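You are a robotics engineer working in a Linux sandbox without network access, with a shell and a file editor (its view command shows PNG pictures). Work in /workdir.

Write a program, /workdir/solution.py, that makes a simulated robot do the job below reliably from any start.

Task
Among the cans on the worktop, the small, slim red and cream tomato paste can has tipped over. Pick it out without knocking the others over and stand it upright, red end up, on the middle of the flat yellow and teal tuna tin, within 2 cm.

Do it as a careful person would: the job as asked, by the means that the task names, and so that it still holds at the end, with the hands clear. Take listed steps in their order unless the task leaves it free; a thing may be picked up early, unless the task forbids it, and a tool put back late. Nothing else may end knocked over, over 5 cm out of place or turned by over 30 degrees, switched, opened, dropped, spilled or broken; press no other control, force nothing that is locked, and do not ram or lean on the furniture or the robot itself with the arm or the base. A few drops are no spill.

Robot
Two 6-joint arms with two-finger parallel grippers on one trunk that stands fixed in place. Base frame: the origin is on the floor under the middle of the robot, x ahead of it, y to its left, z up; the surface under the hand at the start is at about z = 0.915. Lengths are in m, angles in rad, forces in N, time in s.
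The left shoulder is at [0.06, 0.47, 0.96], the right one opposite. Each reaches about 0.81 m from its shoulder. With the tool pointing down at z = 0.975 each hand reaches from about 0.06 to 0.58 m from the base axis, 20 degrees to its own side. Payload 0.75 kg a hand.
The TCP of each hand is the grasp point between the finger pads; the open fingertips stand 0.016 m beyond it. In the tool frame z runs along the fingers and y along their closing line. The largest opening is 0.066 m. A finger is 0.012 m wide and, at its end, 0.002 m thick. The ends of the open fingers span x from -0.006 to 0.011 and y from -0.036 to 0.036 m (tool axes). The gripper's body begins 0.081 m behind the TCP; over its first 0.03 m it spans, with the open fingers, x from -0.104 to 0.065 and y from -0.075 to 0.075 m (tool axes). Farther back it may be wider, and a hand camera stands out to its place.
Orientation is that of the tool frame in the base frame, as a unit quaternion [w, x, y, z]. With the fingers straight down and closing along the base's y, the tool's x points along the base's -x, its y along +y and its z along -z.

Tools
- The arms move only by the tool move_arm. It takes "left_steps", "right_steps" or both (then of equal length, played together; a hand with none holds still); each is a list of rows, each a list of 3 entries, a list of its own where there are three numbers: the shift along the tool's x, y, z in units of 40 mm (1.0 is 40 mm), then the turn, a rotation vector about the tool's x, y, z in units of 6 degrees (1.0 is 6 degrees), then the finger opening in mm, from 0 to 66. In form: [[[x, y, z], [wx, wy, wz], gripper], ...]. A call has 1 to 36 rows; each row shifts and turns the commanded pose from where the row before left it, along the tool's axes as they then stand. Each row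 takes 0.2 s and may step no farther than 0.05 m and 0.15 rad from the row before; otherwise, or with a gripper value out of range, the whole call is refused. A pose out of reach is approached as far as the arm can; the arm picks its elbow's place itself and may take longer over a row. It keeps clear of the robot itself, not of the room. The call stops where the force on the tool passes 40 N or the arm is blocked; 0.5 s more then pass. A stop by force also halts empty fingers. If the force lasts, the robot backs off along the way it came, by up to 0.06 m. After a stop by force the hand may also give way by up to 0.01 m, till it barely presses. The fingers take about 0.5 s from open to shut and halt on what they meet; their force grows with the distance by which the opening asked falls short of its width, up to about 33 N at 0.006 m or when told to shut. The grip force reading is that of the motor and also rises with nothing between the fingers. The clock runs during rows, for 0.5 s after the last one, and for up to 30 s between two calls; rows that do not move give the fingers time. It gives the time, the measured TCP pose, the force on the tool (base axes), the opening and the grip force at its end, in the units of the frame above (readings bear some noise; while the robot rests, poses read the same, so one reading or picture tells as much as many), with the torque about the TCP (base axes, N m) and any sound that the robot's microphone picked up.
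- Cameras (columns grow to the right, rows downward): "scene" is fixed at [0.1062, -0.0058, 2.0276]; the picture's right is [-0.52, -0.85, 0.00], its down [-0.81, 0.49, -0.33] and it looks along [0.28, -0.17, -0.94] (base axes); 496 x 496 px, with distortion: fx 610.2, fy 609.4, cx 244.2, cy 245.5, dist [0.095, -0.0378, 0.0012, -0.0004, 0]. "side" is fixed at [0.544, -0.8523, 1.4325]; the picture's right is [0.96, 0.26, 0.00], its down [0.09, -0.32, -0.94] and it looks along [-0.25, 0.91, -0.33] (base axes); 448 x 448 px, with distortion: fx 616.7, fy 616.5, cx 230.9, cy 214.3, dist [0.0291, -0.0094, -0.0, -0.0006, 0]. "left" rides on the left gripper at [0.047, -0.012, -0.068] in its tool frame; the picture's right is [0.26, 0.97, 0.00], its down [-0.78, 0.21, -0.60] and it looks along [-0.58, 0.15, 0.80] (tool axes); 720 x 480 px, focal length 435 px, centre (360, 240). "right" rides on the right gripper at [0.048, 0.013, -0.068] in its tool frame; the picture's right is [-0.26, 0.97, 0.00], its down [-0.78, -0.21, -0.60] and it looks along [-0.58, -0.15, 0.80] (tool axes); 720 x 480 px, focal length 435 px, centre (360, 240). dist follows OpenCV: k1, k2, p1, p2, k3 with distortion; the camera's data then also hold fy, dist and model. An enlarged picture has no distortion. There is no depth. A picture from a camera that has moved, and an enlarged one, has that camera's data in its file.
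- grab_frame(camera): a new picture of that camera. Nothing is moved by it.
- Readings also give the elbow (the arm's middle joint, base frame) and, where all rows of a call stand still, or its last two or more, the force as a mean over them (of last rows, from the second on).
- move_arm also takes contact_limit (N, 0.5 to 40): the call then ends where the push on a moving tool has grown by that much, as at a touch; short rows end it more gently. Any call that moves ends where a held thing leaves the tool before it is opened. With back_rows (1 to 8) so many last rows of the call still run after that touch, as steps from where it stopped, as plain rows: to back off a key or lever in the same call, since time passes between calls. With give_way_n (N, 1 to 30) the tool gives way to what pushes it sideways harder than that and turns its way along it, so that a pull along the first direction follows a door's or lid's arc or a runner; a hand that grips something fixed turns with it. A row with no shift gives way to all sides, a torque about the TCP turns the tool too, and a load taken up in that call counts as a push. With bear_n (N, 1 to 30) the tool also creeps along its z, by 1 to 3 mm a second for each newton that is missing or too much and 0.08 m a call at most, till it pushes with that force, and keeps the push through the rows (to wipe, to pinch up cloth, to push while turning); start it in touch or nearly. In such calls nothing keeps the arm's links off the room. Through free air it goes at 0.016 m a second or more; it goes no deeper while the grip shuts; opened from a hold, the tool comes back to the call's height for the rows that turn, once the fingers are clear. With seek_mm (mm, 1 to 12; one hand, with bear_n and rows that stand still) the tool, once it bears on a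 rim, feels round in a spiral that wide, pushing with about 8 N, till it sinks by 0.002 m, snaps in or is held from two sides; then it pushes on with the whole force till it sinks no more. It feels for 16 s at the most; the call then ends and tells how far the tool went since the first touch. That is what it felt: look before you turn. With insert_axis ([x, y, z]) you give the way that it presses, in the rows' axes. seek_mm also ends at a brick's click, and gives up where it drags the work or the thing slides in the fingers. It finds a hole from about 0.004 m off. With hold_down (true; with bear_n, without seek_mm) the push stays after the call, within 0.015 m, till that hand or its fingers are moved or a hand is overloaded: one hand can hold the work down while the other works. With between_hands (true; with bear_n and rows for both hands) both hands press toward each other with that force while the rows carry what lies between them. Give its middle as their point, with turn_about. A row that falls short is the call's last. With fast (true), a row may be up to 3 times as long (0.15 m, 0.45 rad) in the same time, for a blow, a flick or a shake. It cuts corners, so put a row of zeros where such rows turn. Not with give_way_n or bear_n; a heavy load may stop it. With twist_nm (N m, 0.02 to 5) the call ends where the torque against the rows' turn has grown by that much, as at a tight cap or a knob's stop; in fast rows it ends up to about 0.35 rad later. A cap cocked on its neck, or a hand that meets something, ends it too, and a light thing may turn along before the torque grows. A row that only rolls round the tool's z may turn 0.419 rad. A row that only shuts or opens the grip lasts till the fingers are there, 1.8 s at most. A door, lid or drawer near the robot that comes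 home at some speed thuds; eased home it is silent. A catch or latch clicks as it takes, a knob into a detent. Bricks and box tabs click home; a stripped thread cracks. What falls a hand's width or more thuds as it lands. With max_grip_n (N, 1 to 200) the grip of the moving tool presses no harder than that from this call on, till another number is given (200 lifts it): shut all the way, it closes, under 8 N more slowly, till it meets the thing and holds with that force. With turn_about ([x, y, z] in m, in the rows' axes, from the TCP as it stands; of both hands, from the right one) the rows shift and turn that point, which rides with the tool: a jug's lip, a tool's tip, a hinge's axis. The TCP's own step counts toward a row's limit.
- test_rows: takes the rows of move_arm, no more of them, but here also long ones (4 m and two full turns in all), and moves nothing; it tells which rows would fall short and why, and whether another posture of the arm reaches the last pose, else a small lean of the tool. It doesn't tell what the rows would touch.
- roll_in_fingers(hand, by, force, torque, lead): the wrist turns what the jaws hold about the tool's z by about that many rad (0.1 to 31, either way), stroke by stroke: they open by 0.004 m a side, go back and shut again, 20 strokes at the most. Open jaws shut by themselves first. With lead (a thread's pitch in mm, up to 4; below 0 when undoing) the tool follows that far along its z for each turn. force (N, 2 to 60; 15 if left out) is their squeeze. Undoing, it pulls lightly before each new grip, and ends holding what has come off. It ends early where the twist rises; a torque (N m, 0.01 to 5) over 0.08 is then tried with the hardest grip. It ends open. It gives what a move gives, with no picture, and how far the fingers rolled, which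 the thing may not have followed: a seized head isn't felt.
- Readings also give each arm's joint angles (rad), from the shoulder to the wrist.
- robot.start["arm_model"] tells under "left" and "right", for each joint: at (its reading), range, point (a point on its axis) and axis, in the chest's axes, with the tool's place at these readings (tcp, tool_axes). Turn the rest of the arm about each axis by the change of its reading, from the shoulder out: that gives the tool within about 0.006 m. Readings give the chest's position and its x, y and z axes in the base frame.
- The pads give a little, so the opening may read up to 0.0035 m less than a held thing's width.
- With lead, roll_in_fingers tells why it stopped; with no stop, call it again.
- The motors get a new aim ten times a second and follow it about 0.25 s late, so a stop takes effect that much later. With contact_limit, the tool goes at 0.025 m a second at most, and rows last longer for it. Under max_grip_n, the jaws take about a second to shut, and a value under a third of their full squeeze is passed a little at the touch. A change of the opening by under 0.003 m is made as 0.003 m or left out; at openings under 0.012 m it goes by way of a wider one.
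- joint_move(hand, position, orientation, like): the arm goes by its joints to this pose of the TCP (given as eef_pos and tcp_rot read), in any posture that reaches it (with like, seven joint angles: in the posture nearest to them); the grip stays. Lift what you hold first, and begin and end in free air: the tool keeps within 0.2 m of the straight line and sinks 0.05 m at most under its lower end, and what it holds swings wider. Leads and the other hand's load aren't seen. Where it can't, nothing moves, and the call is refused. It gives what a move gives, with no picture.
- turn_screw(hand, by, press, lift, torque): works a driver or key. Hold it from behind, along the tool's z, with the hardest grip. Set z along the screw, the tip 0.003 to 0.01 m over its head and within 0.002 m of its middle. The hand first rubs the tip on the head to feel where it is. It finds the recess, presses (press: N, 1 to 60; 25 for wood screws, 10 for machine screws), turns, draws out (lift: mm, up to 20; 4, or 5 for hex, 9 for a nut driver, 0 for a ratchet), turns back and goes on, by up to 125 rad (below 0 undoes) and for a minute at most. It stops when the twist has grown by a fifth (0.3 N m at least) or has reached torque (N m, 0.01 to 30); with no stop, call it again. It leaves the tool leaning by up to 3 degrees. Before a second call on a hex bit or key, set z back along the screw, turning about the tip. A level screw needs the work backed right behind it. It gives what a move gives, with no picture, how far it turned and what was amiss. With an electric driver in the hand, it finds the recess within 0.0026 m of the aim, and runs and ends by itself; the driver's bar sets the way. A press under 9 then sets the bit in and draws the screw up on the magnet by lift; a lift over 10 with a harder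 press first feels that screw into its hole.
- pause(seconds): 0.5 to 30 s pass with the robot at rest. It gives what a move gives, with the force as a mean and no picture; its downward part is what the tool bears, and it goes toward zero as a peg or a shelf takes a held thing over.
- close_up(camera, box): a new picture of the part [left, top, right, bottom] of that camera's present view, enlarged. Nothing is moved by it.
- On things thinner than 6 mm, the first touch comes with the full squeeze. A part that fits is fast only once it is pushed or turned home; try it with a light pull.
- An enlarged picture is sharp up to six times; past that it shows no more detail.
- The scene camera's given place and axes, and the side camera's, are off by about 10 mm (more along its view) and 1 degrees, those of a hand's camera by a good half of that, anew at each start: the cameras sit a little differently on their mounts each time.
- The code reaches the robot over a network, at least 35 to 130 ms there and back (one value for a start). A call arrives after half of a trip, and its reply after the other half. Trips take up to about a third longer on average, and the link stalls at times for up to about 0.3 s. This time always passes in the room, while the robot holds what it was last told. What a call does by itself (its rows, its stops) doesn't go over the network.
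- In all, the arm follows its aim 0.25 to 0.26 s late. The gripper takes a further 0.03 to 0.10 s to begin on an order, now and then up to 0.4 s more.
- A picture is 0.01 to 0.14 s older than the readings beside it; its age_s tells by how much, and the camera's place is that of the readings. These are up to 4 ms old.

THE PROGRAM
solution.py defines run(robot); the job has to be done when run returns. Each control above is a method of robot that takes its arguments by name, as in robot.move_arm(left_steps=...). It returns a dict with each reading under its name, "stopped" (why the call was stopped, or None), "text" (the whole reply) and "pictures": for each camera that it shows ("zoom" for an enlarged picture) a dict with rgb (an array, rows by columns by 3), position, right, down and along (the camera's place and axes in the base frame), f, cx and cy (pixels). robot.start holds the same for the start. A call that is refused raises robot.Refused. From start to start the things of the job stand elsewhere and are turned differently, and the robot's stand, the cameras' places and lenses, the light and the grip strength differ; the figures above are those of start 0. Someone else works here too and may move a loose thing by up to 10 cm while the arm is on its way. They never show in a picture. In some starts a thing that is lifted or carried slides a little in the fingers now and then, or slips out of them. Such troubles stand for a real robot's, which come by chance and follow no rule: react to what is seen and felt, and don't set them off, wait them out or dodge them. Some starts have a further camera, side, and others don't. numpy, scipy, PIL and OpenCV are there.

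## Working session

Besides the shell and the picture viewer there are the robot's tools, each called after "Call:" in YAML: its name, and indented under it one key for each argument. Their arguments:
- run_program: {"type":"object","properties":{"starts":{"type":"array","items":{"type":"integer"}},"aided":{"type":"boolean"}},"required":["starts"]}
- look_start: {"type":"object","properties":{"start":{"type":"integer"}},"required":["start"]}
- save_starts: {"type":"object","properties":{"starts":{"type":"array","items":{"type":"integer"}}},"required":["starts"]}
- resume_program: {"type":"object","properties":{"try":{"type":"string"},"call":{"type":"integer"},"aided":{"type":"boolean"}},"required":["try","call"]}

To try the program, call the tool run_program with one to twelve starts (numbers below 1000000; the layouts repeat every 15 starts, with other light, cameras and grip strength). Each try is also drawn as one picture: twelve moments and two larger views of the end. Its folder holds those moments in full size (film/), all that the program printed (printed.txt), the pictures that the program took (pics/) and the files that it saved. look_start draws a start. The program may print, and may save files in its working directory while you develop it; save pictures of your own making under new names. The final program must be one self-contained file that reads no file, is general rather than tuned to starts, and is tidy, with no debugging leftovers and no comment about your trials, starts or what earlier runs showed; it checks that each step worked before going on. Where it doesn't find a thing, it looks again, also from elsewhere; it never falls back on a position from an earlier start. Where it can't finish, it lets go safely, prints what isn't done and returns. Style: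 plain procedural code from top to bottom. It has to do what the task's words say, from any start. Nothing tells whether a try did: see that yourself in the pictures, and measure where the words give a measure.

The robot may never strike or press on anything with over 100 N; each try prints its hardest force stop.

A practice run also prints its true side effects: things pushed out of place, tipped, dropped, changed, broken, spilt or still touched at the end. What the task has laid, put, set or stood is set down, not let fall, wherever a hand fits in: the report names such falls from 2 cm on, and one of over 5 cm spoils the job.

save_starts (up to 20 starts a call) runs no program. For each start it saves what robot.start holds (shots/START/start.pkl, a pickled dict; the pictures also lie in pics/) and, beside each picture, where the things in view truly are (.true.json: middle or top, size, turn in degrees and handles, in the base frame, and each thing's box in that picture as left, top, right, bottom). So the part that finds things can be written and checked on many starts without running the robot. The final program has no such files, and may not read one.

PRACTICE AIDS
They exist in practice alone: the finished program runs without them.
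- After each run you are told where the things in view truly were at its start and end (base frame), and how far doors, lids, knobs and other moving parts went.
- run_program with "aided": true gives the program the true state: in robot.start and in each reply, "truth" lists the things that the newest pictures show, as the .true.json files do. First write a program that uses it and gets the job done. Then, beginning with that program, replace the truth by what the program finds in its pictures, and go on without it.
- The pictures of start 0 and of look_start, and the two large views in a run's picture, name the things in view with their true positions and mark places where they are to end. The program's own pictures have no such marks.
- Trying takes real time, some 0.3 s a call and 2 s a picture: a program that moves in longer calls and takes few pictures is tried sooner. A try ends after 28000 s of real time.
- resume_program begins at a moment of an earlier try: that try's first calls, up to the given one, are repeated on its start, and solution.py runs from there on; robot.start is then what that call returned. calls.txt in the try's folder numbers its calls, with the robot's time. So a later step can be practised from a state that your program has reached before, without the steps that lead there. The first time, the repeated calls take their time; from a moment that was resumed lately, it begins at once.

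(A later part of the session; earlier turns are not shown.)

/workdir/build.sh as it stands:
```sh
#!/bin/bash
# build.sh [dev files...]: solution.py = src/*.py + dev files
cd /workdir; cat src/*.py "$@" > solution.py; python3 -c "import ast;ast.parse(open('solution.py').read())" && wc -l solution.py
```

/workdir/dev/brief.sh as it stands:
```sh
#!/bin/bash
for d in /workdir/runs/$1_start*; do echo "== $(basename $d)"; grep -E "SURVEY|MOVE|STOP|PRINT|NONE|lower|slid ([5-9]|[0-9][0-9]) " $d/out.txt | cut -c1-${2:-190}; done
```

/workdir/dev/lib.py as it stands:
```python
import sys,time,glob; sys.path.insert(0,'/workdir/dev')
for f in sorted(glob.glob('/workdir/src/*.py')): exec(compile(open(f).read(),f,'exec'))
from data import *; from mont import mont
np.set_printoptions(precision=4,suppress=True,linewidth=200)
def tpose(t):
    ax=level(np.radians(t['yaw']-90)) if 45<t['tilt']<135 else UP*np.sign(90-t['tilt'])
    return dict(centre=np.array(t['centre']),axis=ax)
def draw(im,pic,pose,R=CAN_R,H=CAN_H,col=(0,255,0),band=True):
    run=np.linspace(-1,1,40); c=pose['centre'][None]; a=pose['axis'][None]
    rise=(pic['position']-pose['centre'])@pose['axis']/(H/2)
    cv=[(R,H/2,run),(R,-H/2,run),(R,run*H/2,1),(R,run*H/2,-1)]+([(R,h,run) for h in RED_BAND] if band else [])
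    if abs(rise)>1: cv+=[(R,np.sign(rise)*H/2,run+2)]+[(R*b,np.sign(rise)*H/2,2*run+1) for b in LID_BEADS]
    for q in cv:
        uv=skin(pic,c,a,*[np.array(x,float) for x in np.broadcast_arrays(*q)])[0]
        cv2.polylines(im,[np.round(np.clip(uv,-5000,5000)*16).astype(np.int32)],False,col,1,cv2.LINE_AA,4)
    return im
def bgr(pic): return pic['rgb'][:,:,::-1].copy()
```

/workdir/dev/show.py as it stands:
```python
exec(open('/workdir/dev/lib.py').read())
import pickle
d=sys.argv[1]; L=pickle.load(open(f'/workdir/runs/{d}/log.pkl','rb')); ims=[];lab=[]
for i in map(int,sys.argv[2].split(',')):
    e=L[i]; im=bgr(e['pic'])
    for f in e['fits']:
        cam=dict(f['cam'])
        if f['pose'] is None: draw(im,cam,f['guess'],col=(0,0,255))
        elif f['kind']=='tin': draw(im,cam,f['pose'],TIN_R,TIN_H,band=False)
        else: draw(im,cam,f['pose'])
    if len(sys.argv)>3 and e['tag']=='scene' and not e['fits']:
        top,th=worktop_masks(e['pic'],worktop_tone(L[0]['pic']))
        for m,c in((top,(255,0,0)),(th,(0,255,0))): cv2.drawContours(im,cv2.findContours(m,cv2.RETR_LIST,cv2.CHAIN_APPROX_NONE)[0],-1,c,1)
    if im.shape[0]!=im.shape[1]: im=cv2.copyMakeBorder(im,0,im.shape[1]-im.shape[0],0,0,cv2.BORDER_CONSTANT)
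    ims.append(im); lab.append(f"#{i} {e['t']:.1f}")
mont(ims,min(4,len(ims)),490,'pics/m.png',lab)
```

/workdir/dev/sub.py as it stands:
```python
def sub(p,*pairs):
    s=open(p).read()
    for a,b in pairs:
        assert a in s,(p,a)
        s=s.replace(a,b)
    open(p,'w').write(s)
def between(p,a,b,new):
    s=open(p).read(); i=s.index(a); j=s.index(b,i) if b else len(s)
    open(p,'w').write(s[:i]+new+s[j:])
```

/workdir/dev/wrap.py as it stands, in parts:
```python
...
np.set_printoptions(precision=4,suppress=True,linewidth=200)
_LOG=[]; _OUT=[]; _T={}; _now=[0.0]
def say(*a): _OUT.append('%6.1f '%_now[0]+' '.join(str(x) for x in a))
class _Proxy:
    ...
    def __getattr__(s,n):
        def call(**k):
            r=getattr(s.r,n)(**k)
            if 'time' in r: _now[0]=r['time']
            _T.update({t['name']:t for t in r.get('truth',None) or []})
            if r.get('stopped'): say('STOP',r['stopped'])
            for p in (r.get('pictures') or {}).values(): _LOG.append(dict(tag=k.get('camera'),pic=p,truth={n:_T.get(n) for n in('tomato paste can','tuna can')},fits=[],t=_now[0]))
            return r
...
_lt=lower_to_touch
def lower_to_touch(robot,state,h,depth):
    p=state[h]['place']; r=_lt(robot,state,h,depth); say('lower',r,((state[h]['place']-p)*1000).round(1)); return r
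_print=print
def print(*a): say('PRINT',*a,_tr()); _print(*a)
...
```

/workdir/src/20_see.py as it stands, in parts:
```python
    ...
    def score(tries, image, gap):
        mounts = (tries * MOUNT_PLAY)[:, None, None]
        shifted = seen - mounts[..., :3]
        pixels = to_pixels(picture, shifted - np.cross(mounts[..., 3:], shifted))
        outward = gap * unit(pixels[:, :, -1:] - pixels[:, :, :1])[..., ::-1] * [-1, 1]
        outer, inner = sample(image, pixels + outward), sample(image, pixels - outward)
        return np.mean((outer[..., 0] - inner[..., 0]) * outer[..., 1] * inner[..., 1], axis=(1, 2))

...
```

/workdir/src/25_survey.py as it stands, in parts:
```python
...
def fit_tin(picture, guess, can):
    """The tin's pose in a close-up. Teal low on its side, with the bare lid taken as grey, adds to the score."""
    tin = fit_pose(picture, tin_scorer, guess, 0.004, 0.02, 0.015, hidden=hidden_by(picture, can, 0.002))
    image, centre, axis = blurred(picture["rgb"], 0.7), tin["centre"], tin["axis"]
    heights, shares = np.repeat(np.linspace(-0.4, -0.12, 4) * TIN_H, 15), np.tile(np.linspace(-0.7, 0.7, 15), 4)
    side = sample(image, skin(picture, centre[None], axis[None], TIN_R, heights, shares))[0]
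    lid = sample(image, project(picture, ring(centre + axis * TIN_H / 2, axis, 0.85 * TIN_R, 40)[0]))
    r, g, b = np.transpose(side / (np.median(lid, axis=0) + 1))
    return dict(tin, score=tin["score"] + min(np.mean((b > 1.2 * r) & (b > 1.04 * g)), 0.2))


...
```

```bash
cd /workdir && sed -n 7,30p runs/012_start0/out.txt | cut -c1-150; sed -n 8,30p runs/012_start9/out.txt | cut -c1-150; grep -n "#2[6-9]" runs/012_start5/out.txt; python3 dev/show.py 012_start9 9,10,11,12,13,14,15,16
```

```text
   0.0 #7 tin 0.32 [0.5663 0.2744 0.9282] [-0.01  0.01  1.  ] d [ 6 10 -7]
   0.0 SURVEY [0.5035 0.0027 0.942 ] [-1.  0. -0.] tin [ 0.4873 -0.1021  0.955 ] off inf TRUE [0.48, 0.006, 0.942] tilt 90 tin [0.464, -0.099, 0.935]
   0.0 MOVE left lean 38 from v0 to 3 goal [0.475  0.025  0.9575] lift [-0.0246  0.      0.0545] 0.0s
  10.7 #9 near 2.19 [0.4918 0.0037 0.959 ] [-1.    0.02 -0.05] d [-12   1  17]
  13.2 #10 near 2.25 [0.4906 0.0052 0.9532] [-1.    0.02 -0.05] d [-1  1 -6]
  15.3 #11 near 2.19 [0.489  0.0037 0.9479] [-1.    0.04 -0.09] d [-2 -1 -5]
  19.2 #12 near 2.15 [ 0.4855 -0.0006  0.9484] [-0.99  0.05 -0.1 ] d [-3 -4  0]
  24.4 #13 near 2.67 [0.4826 0.0004 0.9452] [-1.    0.03 -0.09] d [-4  1 -1]
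  24.4 held slid 4 [ 5. -1.  1.] 39 w 0.052
  27.0 #15 near 2.61 [ 0.4593 -0.0015  0.9885] [-0.99  0.05 -0.09] d [0 0 0]
  27.0 held slid 0 [ 5. -1.  1.] 38 w 0.052
  31.4 #16 near 2.65 [0.4583 0.017  1.0031] [-0.48 -0.8   0.36] d [ 0 -1  0]
  31.4 held slid 1 [ 4. -1.  1.] 38 w 0.052
  36.3 #17 near 2.56 [0.4582 0.0198 0.9902] [0.01 0.01 1.  ] d [1 0 0]
  36.3 held slid 1 [ 4. -1.  1.] 38 w 0.052
  41.2 lower True [-1.4  0.9 -4.8]
  50.9 #19 can 1.53 [0.4556 0.0239 0.9654] [-0.04 -0.01  1.  ] d [0 0 8]
  50.9 #20 tin 0.99 [ 0.4919 -0.1044  0.9221] [ 0. -0.  1.] d [  4  -4 -13]
  50.9 SURVEY [0.4582 0.0242 0.9575] [0. 0. 1.] tin [ 0.4874 -0.1033  0.955 ] off inf TRUE [0.435, 0.027, 0.957] tilt 0 tin [0.464, -0.099, 0.935]
  50.9 MOVE right lean 45 from 16 to 16 goal [ 0.4874 -0.1033  0.9975] lift [-0.0272 -0.0079  0.068 ] 0.0s
  57.5 #22 near 2.37 [0.4289 0.0279 0.9536] [-0. -0.  1.] d [-29   4  -4]
  60.0 #23 near 2.34 [0.437  0.0252 0.9472] [0.05 0.02 1.  ] d [ 8 -3 -6]
  62.5 #24 near 2.59 [0.4377 0.023  0.9508] [0.05 0.02 1.  ] d [ 1 -2  4]
  65.6 #25 near 2.71 [0.4369 0.0228 0.9525] [0.04 0.01 1.  ] d [-1  0  2]
   0.0 #8 can 0.65 [ 0.5499 -0.2633  1.0054] [0.1  0.14 0.99] d [ 6  9 48]
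   0.0 #9 can 0.64 [0.4146 0.1408 0.9859] [ 0.21 -0.19  0.96] d [ 7 -3 28]
   0.0 #10 tin 0.95 [ 0.3862 -0.0729  0.9523] [0.01 0.   1.  ] d [ 2 -1 17]
   0.0 #11 tin 0.94 [0.549  0.0009 0.8843] [-0.    0.01  1.  ] d [ -7   5 -51]
   0.0 #12 tin 0.47 [ 0.5944 -0.4158  0.8837] [-0.01 -0.03  1.  ] d [ -6 -16 -51]
   0.0 #13 tin 0.52 [ 0.583  -0.1403  0.8996] [ 0.01 -0.    1.  ] d [ -1  -4 -35]
   0.0 #14 tin 0.47 [ 0.5425 -0.2822  0.8751] [0.01 0.01 1.  ] d [-10 -10 -60]
   0.0 #15 tin 0.33 [0.4055 0.1446 0.9113] [-0.02 -0.    1.  ] d [-11   1 -24]
   0.0 SURVEY [ 0.4718 -0.0151  0.942 ] [-1.  0.  0.] tin [ 0.3814 -0.0725  0.955 ] off inf TRUE [0.48, 0.006, 0.942] tilt 90 tin [0.391, -0.053, 0.93
   0.0 MOVE right lean 32 from v0 to 2 goal [ 0.45   -0.175   0.9575] lift [-0.0212  0.0001  0.0545] 17.8s
  33.6 #17 near 2.10 [0.4851 0.0093 0.951 ] [-1.   -0.08  0.  ] d [13 24  9]
  36.1 #18 near 2.04 [0.4858 0.0071 0.946 ] [-1.   -0.08 -0.02] d [ 1 -2 -5]
  38.6 #19 near 1.98 [0.4838 0.0073 0.9444] [-1.   -0.08 -0.05] d [-2  0 -2]
  41.5 #20 near 1.94 [0.4828 0.0097 0.9462] [-0.99 -0.09 -0.07] d [-1  2  2]
  47.4 #21 near 2.15 [0.48   0.0122 0.9471] [-0.99 -0.1  -0.06] d [-2  1  2]
  47.4 held slid 3 [ 8. -1. -1.] 32 w 0.0515
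  50.0 #23 near 2.01 [0.4605 0.0097 0.9848] [-1.   -0.08 -0.05] d [0 0 0]
  50.0 held slid 1 [ 8. -1. -1.] 32 w 0.0515
  54.6 #24 near 2.05 [ 0.4592 -0.0716  1.0007] [-0.38  0.88  0.27] d [ 0  1 -1]
  54.6 held slid 1 [ 7. -1. -1.] 32 w 0.0515
  59.3 #25 near 1.96 [ 0.4611 -0.1503  0.9936] [-0.02 -0.    1.  ] d [0 1 0]
  59.3 held slid 1 [ 7.  0. -1.] 33 w 0.0515
  67.8 lower True [  0.7   3.1 -14.6]
31:  71.5 #26 near 2.12 [ 0.4089 -0.0527  0.9577] [-0.01 -0.03  1.  ] d [-2 -1  2]
33:  74.7 #28 near NONE
34:  74.7 #29 near NONE
```

View /workdir/pics/m.png

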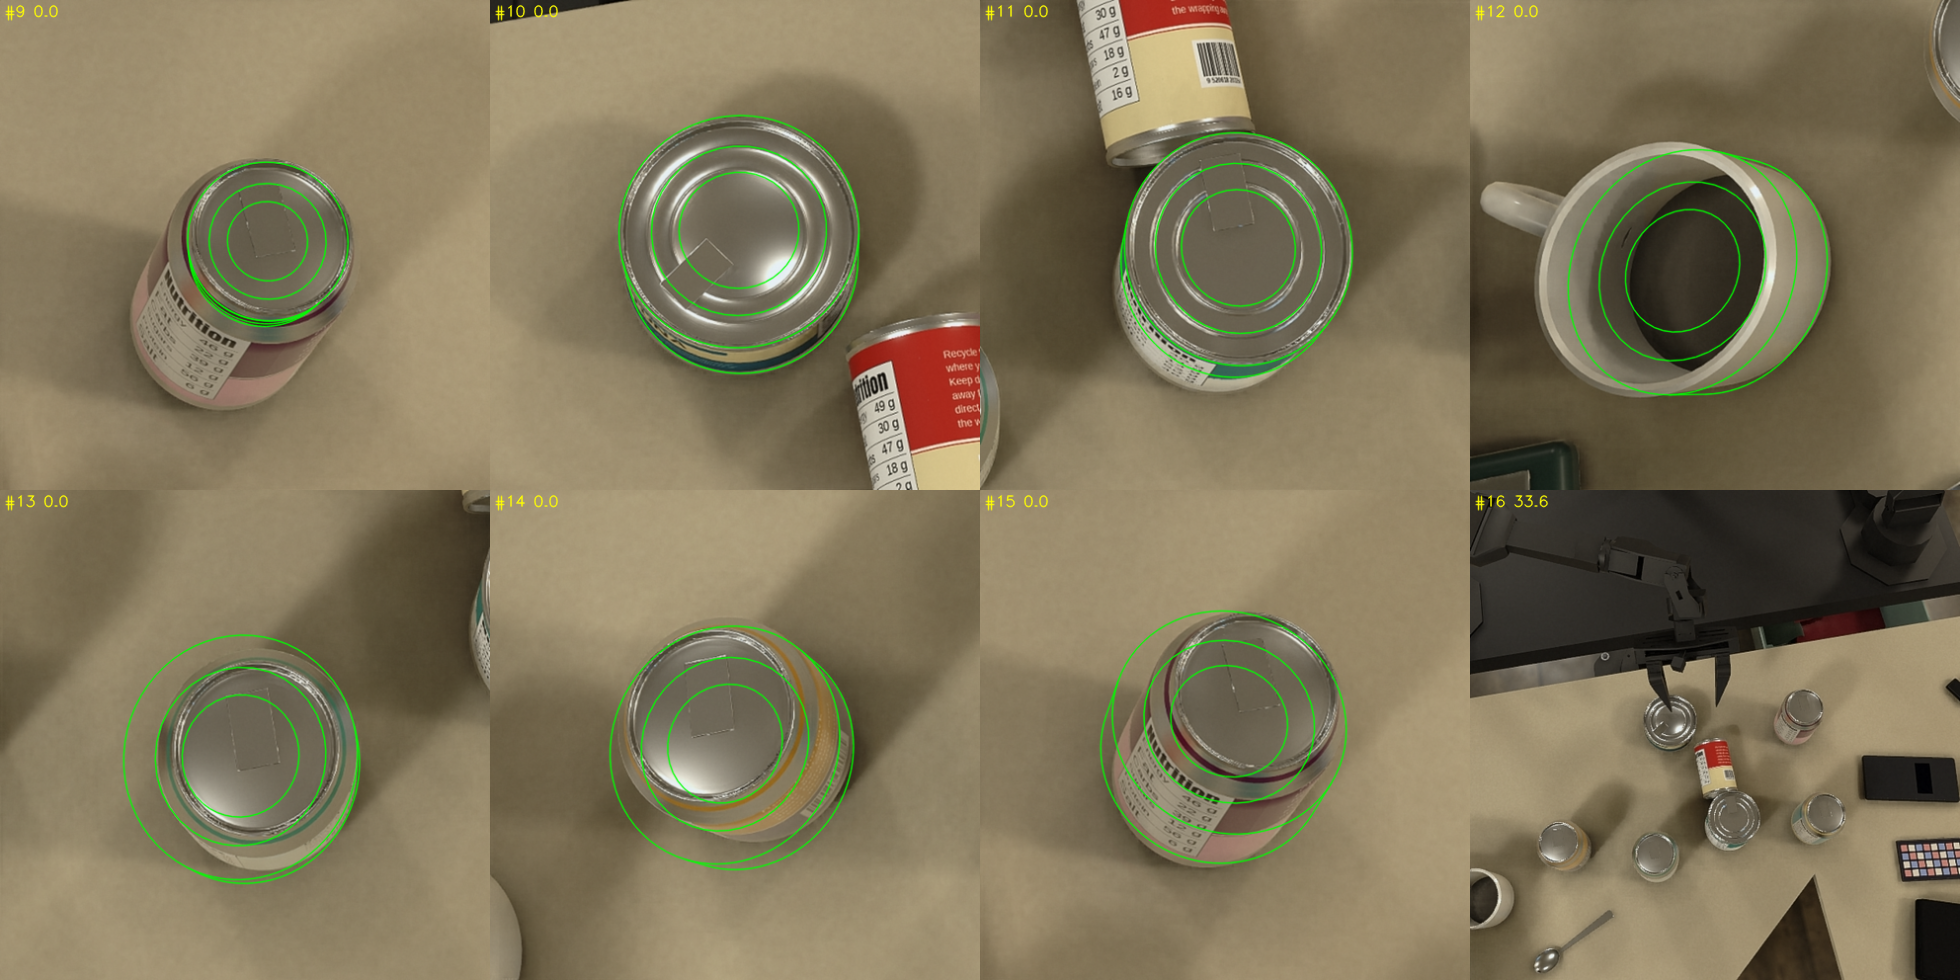

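```bash
cd /workdir && cat > dev/errs.py <<'EOF'
exec(open('/workdir/dev/lib.py').read())
import pickle
for d in sorted(glob.glob(f'/workdir/runs/{sys.argv[1]}_start*')):
    L=pickle.load(open(d+'/log.pkl','rb')); out=[]
    for i,e in enumerate(L):
        if 'world' in e and out: print('   ',' '.join(out)); out=[]
        if i==0: print(d[-10:])
        for f in e['fits']:
            if f['kind']=='near' and f['pose']:
                t=np.array(e['truth']['tomato paste can']['centre']); out.append(('H' if 'pinch' in f['guess'] else '')+','.join('%d'%v for v in (f['pose']['centre']-t)*1000))
EOF
python3 dev/errs.py 012; python3 dev/show.py 012_start5 26,28,29
```

```text
012_start0
    11,-2,17 10,0,11 8,-2,5 5,-6,6 H3,-8,3 H3,-7,3 H4,-8,5 H5,-10,7
    -6,0,-3 1,-1,-9 2,-3,-6 1,-4,-4 H1,-4,-3 H0,-3,-2 H0,-4,-2 H0,-4,-2
012_start2
    1,-4,-2 0,-3,-2 0,-1,0 0,-2,0 H0,0,1
    0,-2,1 0,-1,0 0,-1,0 0,0,0 H1,0,1 H0,-1,1 H0,0,1 H-1,-1,0
    4,13,12 0,16,13 -7,21,10 -8,19,8 H-8,17,6 H-7,16,8 H-5,16,7 H-3,14,6
012_start3
    -6,3,-10 -2,7,-9 0,7,-7 1,8,-6 H4,11,-9
    -4,5,-11 -1,6,-8 -1,5,-5 0,6,-3 H2,7,-2
    5,-6,0 4,-3,-3 3,-3,-4 4,-3,-4 H3,-1,-3 H2,-1,-3 H4,-2,-2 H4,-1,-3
    -8,13,-8 -2,16,-9 1,17,-8 2,15,-7 H3,13,-5 H2,12,-5 H4,12,-5 H7,11,-5
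012_start5
    3,-12,1 0,-12,2 -2,-12,2 -3,-12,3 H-5,-12,3 H-4,-10,4 H-6,-10,4 H-10,-11,3
    -1,3,3 -1,3,1 -1,3,1 -1,3,0 H-2,3,0
    0,4,1 -1,4,2 0,4,-1 -1,3,0 H-1,3,0 H0,2,0 H-1,2,1 H-1,2,1
012_start9
    5,3,8 5,1,4 3,1,2 2,3,4 H0,7,5 H1,5,5 H2,6,8 H1,10,6
    8,4,8 7,5,9 5,9,9 4,9,8 H3,7,5 H3,5,6 H3,4,6 H2,5,7
```

View /workdir/pics/m.png

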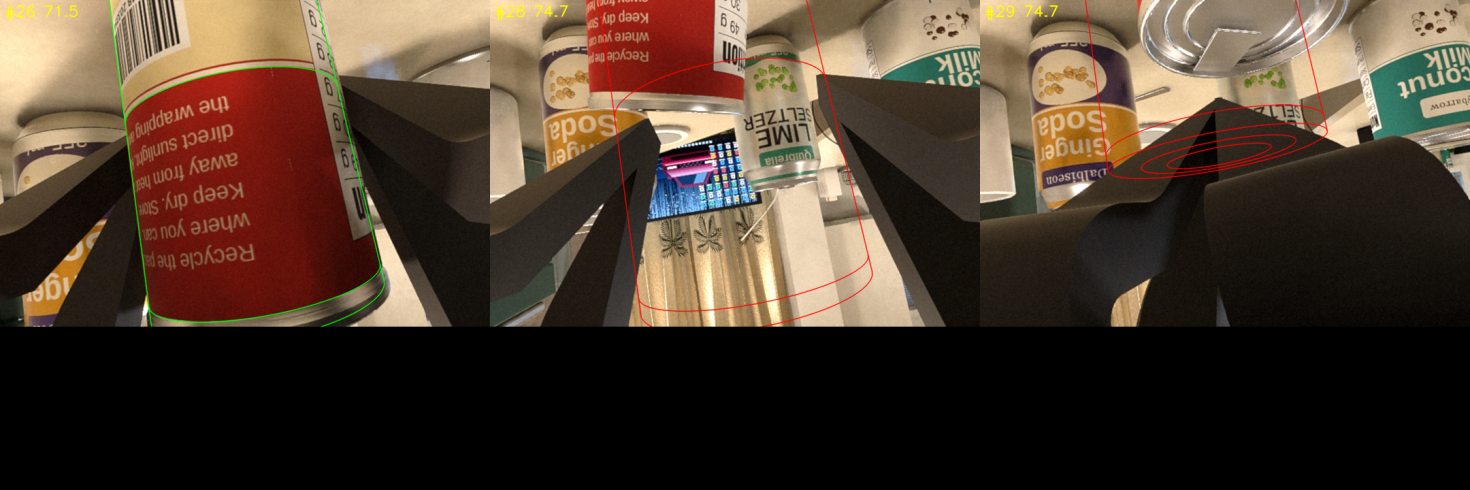

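```bash
cd /workdir && python3 - <<'EOF'
exec(open('dev/sub.py').read())
sub('dev/wrap.py',('''            if 'time' in r: _now[0]=r['time']
''','''            if 'time' in r: _now[0]=r['time']
            if n=='move_arm':
                h='left' if 'left_steps' in k else 'right'; _MV.append((np.array(r[h+'_eef_pos']),np.array(r[h+'_contact_force']),np.array(r[h+'_joint angles']),len(k[h+'_steps'])))
'''),('_LOG=[];','_MV=[]; _LOG=[];'),
('''    p=state[h]['place']; r=_lt(robot,state,h,depth); say('lower',r,((state[h]['place']-p)*1000).round(1)); return r''',
'''    p=state[h]['place']; n=len(_MV); s=state[h]['sense'].copy(); r=_lt(robot,state,h,depth)
    say('lower',r,((state[h]['place']-p)*1000).round(1),'z',[int(round((m[0][2]-p[2])*1000)) for m in _MV[n-3:]],'fz',[int(round(m[1][2])) for m in _MV[n-1:]],'sense',s.astype(int),state[h]['sense'].astype(int)); return r'''))
sub('src/25_survey.py',('''    return dict(tin, score=tin["score"] + min(np.mean((b > 1.2 * r) & (b > 1.04 * g)), 0.2))''',
'''    teal, nearer = np.mean((b > 1.2 * r) & (b > 1.04 * g)), centre[2] - guess["centre"][2]
    return dict(tin, score=tin["score"] + min(teal, 0.2) + 2 * min(nearer, 0.03))'''),
('''"""The tin's pose in a close-up. Teal low on its side, with the bare lid taken as grey, adds to the score."""''',
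'''"""The tin's pose in a close-up. A wide lid adds to the score, and so does teal low on the side."""'''))
EOF
python3 -c "
import pickle;s=pickle.load(open('/workdir/shots/0/start.pkl','rb'));print(list(s))"; ./build.sh dev/wrap.py; grep -n "" runs/012_start0/calls.txt | sed -n 24,42p
```

```text
['stopped', 'text', 'time', 'left_eef_pos', 'left_tcp_rot', 'left_contact_force', 'left_ft_torque', 'left_grip_width', 'left_finger_force', 'left_joint angles', 'left_elbow', 'right_eef_pos', 'right_tcp_rot', 'right_contact_force', 'right_ft_torque', 'right_grip_width', 'right_finger_force', 'right_joint angles', 'right_elbow', 'chest position', 'chest axes', 'pictures', 'arm_model']
1091 solution.py
24:24 25.2 s close_up
25:25 27.0 s move_arm
26:26 27.1 s grab_frame
27:27 31.4 s move_arm
28:28 31.5 s grab_frame
29:29 36.3 s move_arm
30:30 36.3 s grab_frame
31:31 37.9 s move_arm
32:32 38.9 s move_arm
33:33 39.6 s move_arm
34:34 40.4 s move_arm
35:35 41.2 s move_arm
36:36 42.5 s move_arm
37:37 44.5 s move_arm
38:38 46.3 s move_arm
39:39 50.9 s move_arm
40:40 50.9 s close_up
41:41 51.8 s close_up
42:42 52.8 s close_up
```

Call:
run_program:
  starts: [0]
  aided: true

```text
start 0: the program ran to its end; ended at 167 s after 131 calls; force stops 0; side effects: none; picture: runs/013_start0/film.png
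truly, at the start (base frame, m): tomato paste can middle [0.48, 0.006, 0.942], turned -90.0 degrees; tuna can middle [0.464, -0.099, 0.935], turned 79.0 degrees; buckle middle [0.425, 0.455, 0.92], turned -60.0 degrees; brass key middle [0.392, 0.554, 0.916], turned to -0.0 degrees (shut -70.0, open 70.0); steel key middle [0.428, 0.532, 0.916], turned to -0.0 degrees (shut -70.0, open 70.0); house keys middle [0.42, 0.56, 0.916], turned -100.0 degrees; gum pack flap middle [0.411, 0.647, 0.939], turned to -0.0 degrees (shut 0.0, open 150.0); gum pack middle [0.411, 0.665, 0.932], turned -98.0 degrees; dark coffee pod middle [0.589, -0.508, 0.939], turned -73.0 degrees; coffee maker brew button middle [0.659, -0.534, 1.111], slid to -0.0 (shut 0.0, open 0.002); mild coffee pod middle [0.588, -0.564, 0.939], turned -102.0 degrees; phone middle [0.55, 0.32, 0.92], turned -12.0 degrees; memory stick middle [0.507, 0.67, 0.919], turned -125.0 degrees; white mug middle [0.601, -0.386, 0.961], turned -120.0 degrees; cherry fizz can middle [0.43, 0.15, 0.976], turned -90.0 degrees; coffee pod tray middle [0.59, -0.57, 0.926], turned -90.0 degrees
truly, at the end (base frame, m): tomato paste can middle [0.466, -0.101, 0.997], turned 52.0 degrees; tuna can middle [0.464, -0.099, 0.935], turned 79.0 degrees; buckle middle [0.425, 0.455, 0.92], turned -60.0 degrees; brass key middle [0.392, 0.554, 0.916], turned to -0.0 degrees (shut -70.0, open 70.0); steel key middle [0.428, 0.532, 0.916], turned to -0.0 degrees (shut -70.0, open 70.0); gum pack flap middle [0.411, 0.647, 0.939], turned to -0.0 degrees (shut 0.0, open 150.0); gum pack middle [0.411, 0.665, 0.932], turned -98.0 degrees; dark coffee pod middle [0.589, -0.508, 0.939], turned -73.0 degrees; coffee maker brew button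 middle [0.659, -0.534, 1.111], slid to -0.0 (shut 0.0, open 0.002); mild coffee pod middle [0.588, -0.564, 0.939], turned -102.0 degrees; phone middle [0.55, 0.32, 0.92], turned -12.0 degrees; memory stick middle [0.507, 0.67, 0.919], turned -125.0 degrees; white mug middle [0.601, -0.386, 0.961], turned -120.0 degrees; decaf coffee pod middle [0.586, -0.62, 0.939], turned -96.0 degrees; coffee pod tray middle [0.59, -0.57, 0.926], turned -90.0 degrees; cherry fizz can middle [0.43, 0.15, 0.976], turned -90.0 degrees
truly, parts that move: brass key turns from -70 (shut) to 70 (open) degrees: -0 at the start, -0 to -0 on the way, -0 at the end; steel key turns from -70 (shut) to 70 (open) degrees: -0 at the start, -0 to -0 on the way, -0 at the end; gum pack flap turns from 0 (shut) to 150 (open) degrees: -0 at the start, -0 to -0 on the way, -0 at the end; coffee maker brew button slides from 0 (shut) to 2 (open) mm: -0 at the start, -0 to -0 on the way, -0 at the end; bar top drawer slides from 0 (shut) to 210 (open) mm: 0 at the start, 0 to 0 on the way, 0 at the end; coffee maker lid turns from 0 (shut) to 85 (open) degrees: -0 at the start, -0 to -0 on the way, -0 at the end
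Starting over: the can is not in the fingers.
Starting over: the left arm was stopped: stopped in row 1 (left hand): the held thing left the tool; the commanded pose is now the measured one.
Starting over: there is no safe way to move the can.
Starting over: the right arm was stopped: stopped in row 1 (right hand): the held thing left the tool; the commanded pose is now the measured one.
Done: the can stands on the tin, red end up, 2 mm off its middle.
```

```bash
cd /workdir && dev/brief.sh 013 260
```

```text
== 013_start0
   0.0 SURVEY [0.5035 0.0027 0.942 ] [-1.  0. -0.] tin [ 0.4873 -0.1021  0.955 ] off inf TRUE [0.48, 0.006, 0.942] tilt 90 tin [0.464, -0.099, 0.935]
   0.0 MOVE left lean 38 from v0 to 3 goal [0.475  0.025  0.9575] lift [-0.0246  0.      0.0545] 0.1s
  25.2 held slid 5 [ 4. -1.  6.] 39 w 0.0527
  28.1 PRINT Starting over: the can is not in the fingers. TRUE [0.468, 0.001, 0.943] tilt 90 tin [0.464, -0.099, 0.935]
  29.3 STOP stopped in row 1 (left hand): the held thing left the tool; the commanded pose is now the measured one
  29.3 PRINT Starting over: the left arm was stopped: stopped in row 1 (left hand): the held thing left the tool; the commanded pose is now the measured one. TRUE [0.467, 0.001, 0.942] tilt 90 tin [0.464, -0.099, 0.935]
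  37.5 SURVEY [ 0.4912 -0.0017  0.942 ] [-1.   -0.01 -0.  ] tin [ 0.4874 -0.1033  0.955 ] off inf TRUE [0.467, 0.001, 0.942] tilt 90 tin [0.464, -0.099, 0.935]
  37.5 PRINT Starting over: there is no safe way to move the can. TRUE [0.467, 0.001, 0.942] tilt 90 tin [0.464, -0.099, 0.935]
  37.5 SURVEY [ 0.4911 -0.0017  0.942 ] [-1.   -0.01 -0.  ] tin [ 0.4873 -0.1016  0.955 ] off inf TRUE [0.467, 0.001, 0.942] tilt 90 tin [0.464, -0.099, 0.935]
  37.5 MOVE left lean 32 from v10 to 3 goal [0.475  0.025  0.9575] lift [-0.0213  0.0057  0.0545] 0.0s
  79.9 lower True [ 0.9 -1.3 -3.5] z [5, 2, 0, -3, -3, -3, -3] fz [-4, 3, 6, 8, 2] sense [ 1 -1  1 -1  1  1] [ 1  1  1 -1 -1  1]
  90.0 SURVEY [0.4768 0.0314 0.9575] [0. 0. 1.] tin [ 0.4873 -0.1033  0.955 ] off inf TRUE [0.453, 0.034, 0.957] tilt 0 tin [0.464, -0.099, 0.935]
  90.0 MOVE right lean 45 from 15 to 15 goal [ 0.4873 -0.1033  0.9975] lift [-0.0273 -0.0074  0.068 ] 0.0s
 112.3 STOP stopped in row 1 (right hand): the held thing left the tool; the commanded pose is now the measured one
 112.3 PRINT Starting over: the right arm was stopped: stopped in row 1 (right hand): the held thing left the tool; the commanded pose is now the measured one. TRUE [0.432, 0.031, 0.957] tilt 0 tin [0.464, -0.099, 0.935]
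 118.9 SURVEY [0.4554 0.028  0.9575] [0. 0. 1.] tin [ 0.4874 -0.1033  0.955 ] off inf TRUE [0.432, 0.031, 0.957] tilt 0 tin [0.464, -0.099, 0.935]
 118.9 MOVE right lean 45 from 17 to 17 goal [ 0.4874 -0.1033  0.9975] lift [-0.0271 -0.0081  0.068 ] 0.0s
 141.6 held slid 6 [11. -1.  0.] 44 w 0.0508
 155.6 lower True [  0.9  -1.5 -18.6] z [14, 3, 0, -1, -3, -5, -8, -12, -16, -18, -19, -19, -19] fz [0, 4, 4, 4, 6, 6, 6, 7, 9, 14, -2] sense [-1 -1  1 -1 -1  1] [-1  1  1 -1 -1  1]
 164.5 SURVEY [ 0.4883 -0.1037  0.9975] [0. 0. 1.] tin [ 0.4862 -0.1027  0.955 ] off 0.002283344140612266 TRUE [0.466, -0.101, 0.997] tilt 0 tin [0.464, -0.099, 0.935]
 164.5 PRINT Done: the can stands on the tin, red end up, 2 mm off its middle. TRUE [0.466, -0.101, 0.997] tilt 0 tin [0.464, -0.099, 0.935]
```

```bash
cd /workdir && grep -n "" runs/013_start0/calls.txt | sed -n 54,68p; grep -n "" runs/013_start0/calls.txt | sed -n 110,118p; cat > solution.py <<'EOF'
import numpy as np
from scipy.spatial.transform import Rotation
def run(robot):
    r=robot.start
    h='left' if r['left_grip_width']<0.06 else 'right'
    def tz():
        q=robot.grab_frame(camera=h); return [t['centre'] for t in q['truth'] if t['name'].startswith('tomato')]
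    print(tz())
    r=robot.pause(seconds=0.5); p0=np.array(r[h+'_eef_pos'])
    for i in range(5):
        w,x,y,z=r[h+'_tcp_rot']; A=Rotation.from_quat([x,y,z,w]).as_matrix()
        r=robot.move_arm(**{h+'_steps':[[[0,0,0],[0,0,0],0]]*5},bear_n=4,insert_axis=(-A[2]).tolist())
        print(r['time'],((np.array(r[h+'_eef_pos'])-p0)*1000).round(1),r[h+'_contact_force'],r['stopped'],tz())
    print(r['text'][:600])
    r=robot.move_arm(**{h+'_steps':[[[0,0,0],[0,0,0],66]]*3}); print(((np.array(r[h+'_eef_pos'])-p0)*1000).round(1),r[h+'_contact_force'],tz())
EOF
```

```text
54:54 68.1 s grab_frame
55:55 73.0 s move_arm
56:56 73.1 s grab_frame
57:57 74.8 s move_arm
58:58 75.8 s move_arm
59:59 76.5 s move_arm
60:60 77.5 s move_arm
61:61 78.3 s move_arm
62:62 79.0 s move_arm
63:63 79.9 s move_arm
64:64 81.7 s move_arm
65:65 83.7 s move_arm
66:66 85.6 s move_arm
67:67 90.0 s move_arm
68:68 90.1 s close_up
110:110 143.5 s move_arm
111:111 145.3 s move_arm
112:112 145.4 s grab_frame
113:113 146.3 s close_up
114:114 147.5 s move_arm
115:115 148.5 s move_arm
116:116 149.2 s move_arm
117:117 150.0 s move_arm
118:118 150.8 s move_arm
```

Call:
resume_program:
  try: "runs/013_start0"
  call: 59
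  aided: true

```text
start 0: the program ran to its end; ended at 88 s after 14 calls; force stops 0; side effects: none; picture: runs/014_start0/film.png
truly, at the start (base frame, m): tomato paste can middle [0.48, 0.006, 0.942], turned -90.0 degrees; tuna can middle [0.464, -0.099, 0.935], turned 79.0 degrees; buckle middle [0.425, 0.455, 0.92], turned -60.0 degrees; brass key middle [0.392, 0.554, 0.916], turned to -0.0 degrees (shut -70.0, open 70.0); steel key middle [0.428, 0.532, 0.916], turned to -0.0 degrees (shut -70.0, open 70.0); house keys middle [0.42, 0.56, 0.916], turned -100.0 degrees; gum pack flap middle [0.411, 0.647, 0.939], turned to -0.0 degrees (shut 0.0, open 150.0); gum pack middle [0.411, 0.665, 0.932], turned -98.0 degrees; dark coffee pod middle [0.589, -0.508, 0.939], turned -73.0 degrees; coffee maker brew button middle [0.659, -0.534, 1.111], slid to -0.0 (shut 0.0, open 0.002); mild coffee pod middle [0.588, -0.564, 0.939], turned -102.0 degrees; phone middle [0.55, 0.32, 0.92], turned -12.0 degrees; memory stick middle [0.507, 0.67, 0.919], turned -125.0 degrees; white mug middle [0.601, -0.386, 0.961], turned -120.0 degrees; cherry fizz can middle [0.43, 0.15, 0.976], turned -90.0 degrees; coffee pod tray middle [0.59, -0.57, 0.926], turned -90.0 degrees
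truly, at the end (base frame, m): tomato paste can middle [0.454, 0.036, 0.957], turned 73.0 degrees; tuna can middle [0.464, -0.099, 0.935], turned 79.0 degrees; cherry fizz can middle [0.43, 0.15, 0.976], turned -90.0 degrees; coconut milk can middle [0.57, 0.01, 0.97], turned -90.0 degrees; iced tea can middle [0.59, 0.14, 0.976], turned -90.0 degrees; lime seltzer can middle [0.6, -0.11, 0.976], turned -90.0 degrees; bar top drawer middle [0.435, -0.14, 0.749], slid to 0.0 (shut 0.0, open 0.21); phone middle [0.55, 0.32, 0.92], turned -12.0 degrees; ginger soda can middle [0.56, -0.24, 0.976], turned -90.0 degrees; color swatch case middle [0.678, 0.315, 0.918], turned -98.0 degrees; dark coffee pod middle [0.589, -0.508, 0.939], turned -73.0 degrees; coffee maker brew button middle [0.659, -0.534, 1.111], slid to -0.0 (shut 0.0, open 0.002); mild coffee pod middle [0.588, -0.564, 0.939], turned -102.0 degrees; white mug middle [0.601, -0.386, 0.961], turned -120.0 degrees; coffee pod tray middle [0.59, -0.57, 0.926], turned -90.0 degrees; decaf coffee pod middle [0.586, -0.62, 0.939], turned -96.0 degrees
truly, parts that move: brass key turns from -70 (shut) to 70 (open) degrees: -0 at the start, -0 to -0 on the way, -0 at the end; steel key turns from -70 (shut) to 70 (open) degrees: -0 at the start, -0 to -0 on the way, -0 at the end; gum pack flap turns from 0 (shut) to 150 (open) degrees: -0 at the start, -0 to -0 on the way, -0 at the end; coffee maker brew button slides from 0 (shut) to 2 (open) mm: -0 at the start, -0 to -0 on the way, -0 at the end; bar top drawer slides from 0 (shut) to 210 (open) mm: 0 at the start, 0 to 0 on the way, 0 at the end
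[[0.453, 0.037, 0.963]]
79.4 [ 0.4  0.8 -2.5] [4.2, -12.0, 2.2] None [[0.453, 0.038, 0.96]]
81.0 [ 1.2  0.3 -2.3] [3.7, -11.0, 7.0] None [[0.454, 0.038, 0.96]]
82.7 [ 1.1  0.1 -2.4] [2.6, -12.0, 7.6] None [[0.454, 0.038, 0.96]]
84.3 [ 1.1  0.1 -2.4] [2.1, -10.2, 7.9] None [[0.454, 0.038, 0.96]]
85.9 [ 1.1  0.  -2.4] [1.7, -8.9, 7.7] None [[0.454, 0.038, 0.96]]
time: 85.9
left_eef_pos: [0.4574, 0.0238, 0.9754]
left_tcp_rot: [0.518, -0.023, 0.855, 0.006]
left_contact_force: [1.7, -8.9, 7.7]
left_mean force: [2.0, -9.02, 7.83]
left_ft_torque: [0.31, 0.13, 0.35]
left_grip_width: 0.0521
left_finger_force: 32.3
left_joint angles: [1.117, 0.616, 0.0, 1.302, -1.201, 1.054, 1.731]
left_elbow: [0.157, 0.2698, 1.17]
right_eef_pos: [0.3005, -0.4691, 1.1581]
right_tcp_rot: [-0.004, -0.002, 1.0, 0.003]
right_contact_force: [-0.2, 0.1, 0.4]
right_mean force: [0.37, 0.13, 0.3]
right_ft_torque: [-0.01, -0.04, -0.02]
right_grip_width: 0.066
right_finger_force: 0.2
ri
[ 1.2  1.  -4.6] [0.1, -5.7, 5.2] [[0.454, 0.036, 0.957]]
```

```bash
cd /workdir && python3 dev/errs.py 013; awk '$1>37 && $1<81' runs/013_start0/out.txt | tail -16 | cut -c1-170
```

```text
013_start0
    11,-2,17 10,0,11 8,-3,6 5,-6,6 H3,-8,3
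    13,0,9 11,1,3 8,0,-1 4,-4,0 H2,-7,0 H3,-5,0 H3,-7,5 H0,-13,10
    -7,0,-1 -3,0,-4 2,-3,-5 1,-3,-3 H1,-4,-3 H1,-3,-3
    -7,0,-1 -3,-1,-4 0,-3,-5 0,-3,-3 H0,-4,-3 H0,-3,-4 H0,-4,-3 H0,-4,-3
  37.5 #20 tin 0.95 [ 0.4858 -0.1016  0.9393] [-0.    0.02  1.  ] d [-2 -2  4]
  37.5 SURVEY [ 0.4911 -0.0017  0.942 ] [-1.   -0.01 -0.  ] tin [ 0.4873 -0.1016  0.955 ] off inf TRUE [0.467, 0.001, 0.942] tilt 90 tin [0.464, -0.099, 0.935]
  37.5 MOVE left lean 32 from v10 to 3 goal [0.475  0.025  0.9575] lift [-0.0213  0.0057  0.0545] 0.0s
  49.0 #22 near 2.34 [0.4803 0.0014 0.9519] [-1.    0.02 -0.05] d [-11   3  10]
  51.4 #23 near 2.42 [0.4788 0.0028 0.9459] [-1.    0.02 -0.04] d [-2  1 -6]
  53.8 #24 near 2.51 [0.4751 0.0008 0.9408] [-0.99  0.03 -0.1 ] d [-4 -2 -5]
  55.9 #25 near 2.78 [ 0.4714 -0.0035  0.9415] [-1.    0.04 -0.06] d [-4 -4  1]
  60.9 #26 near 2.75 [ 0.4691 -0.0035  0.9429] [-0.99  0.03 -0.1 ] d [-3  0 -1]
  60.9 held slid 3 [ 5. -0.  0.] 30 w 0.0522
  63.7 #28 near 2.59 [0.4485 0.0015 0.9778] [-1.    0.04 -0.05] d [-1  0  0]
  63.7 held slid 1 [ 5. -0. -0.] 29 w 0.0521
  68.0 #29 near 2.69 [0.45   0.0181 0.9914] [-0.43 -0.83  0.35] d [0 0 0]
  68.0 held slid 1 [ 4.  1. -0.] 29 w 0.0521
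  73.0 #30 near 2.39 [0.456  0.0247 0.9928] [-0.    0.01  1.  ] d [ 0 -1  0]
  73.0 held slid 1 [ 4. -1.  0.] 29 w 0.0521
  79.9 lower True [ 0.9 -1.3 -3.5] z [5, 2, 0, -3, -3, -3, -3] fz [-4, 3, 6, 8, 2] sense [ 1 -1  1 -1  1  1] [ 1  1  1 -1 -1  1]
```

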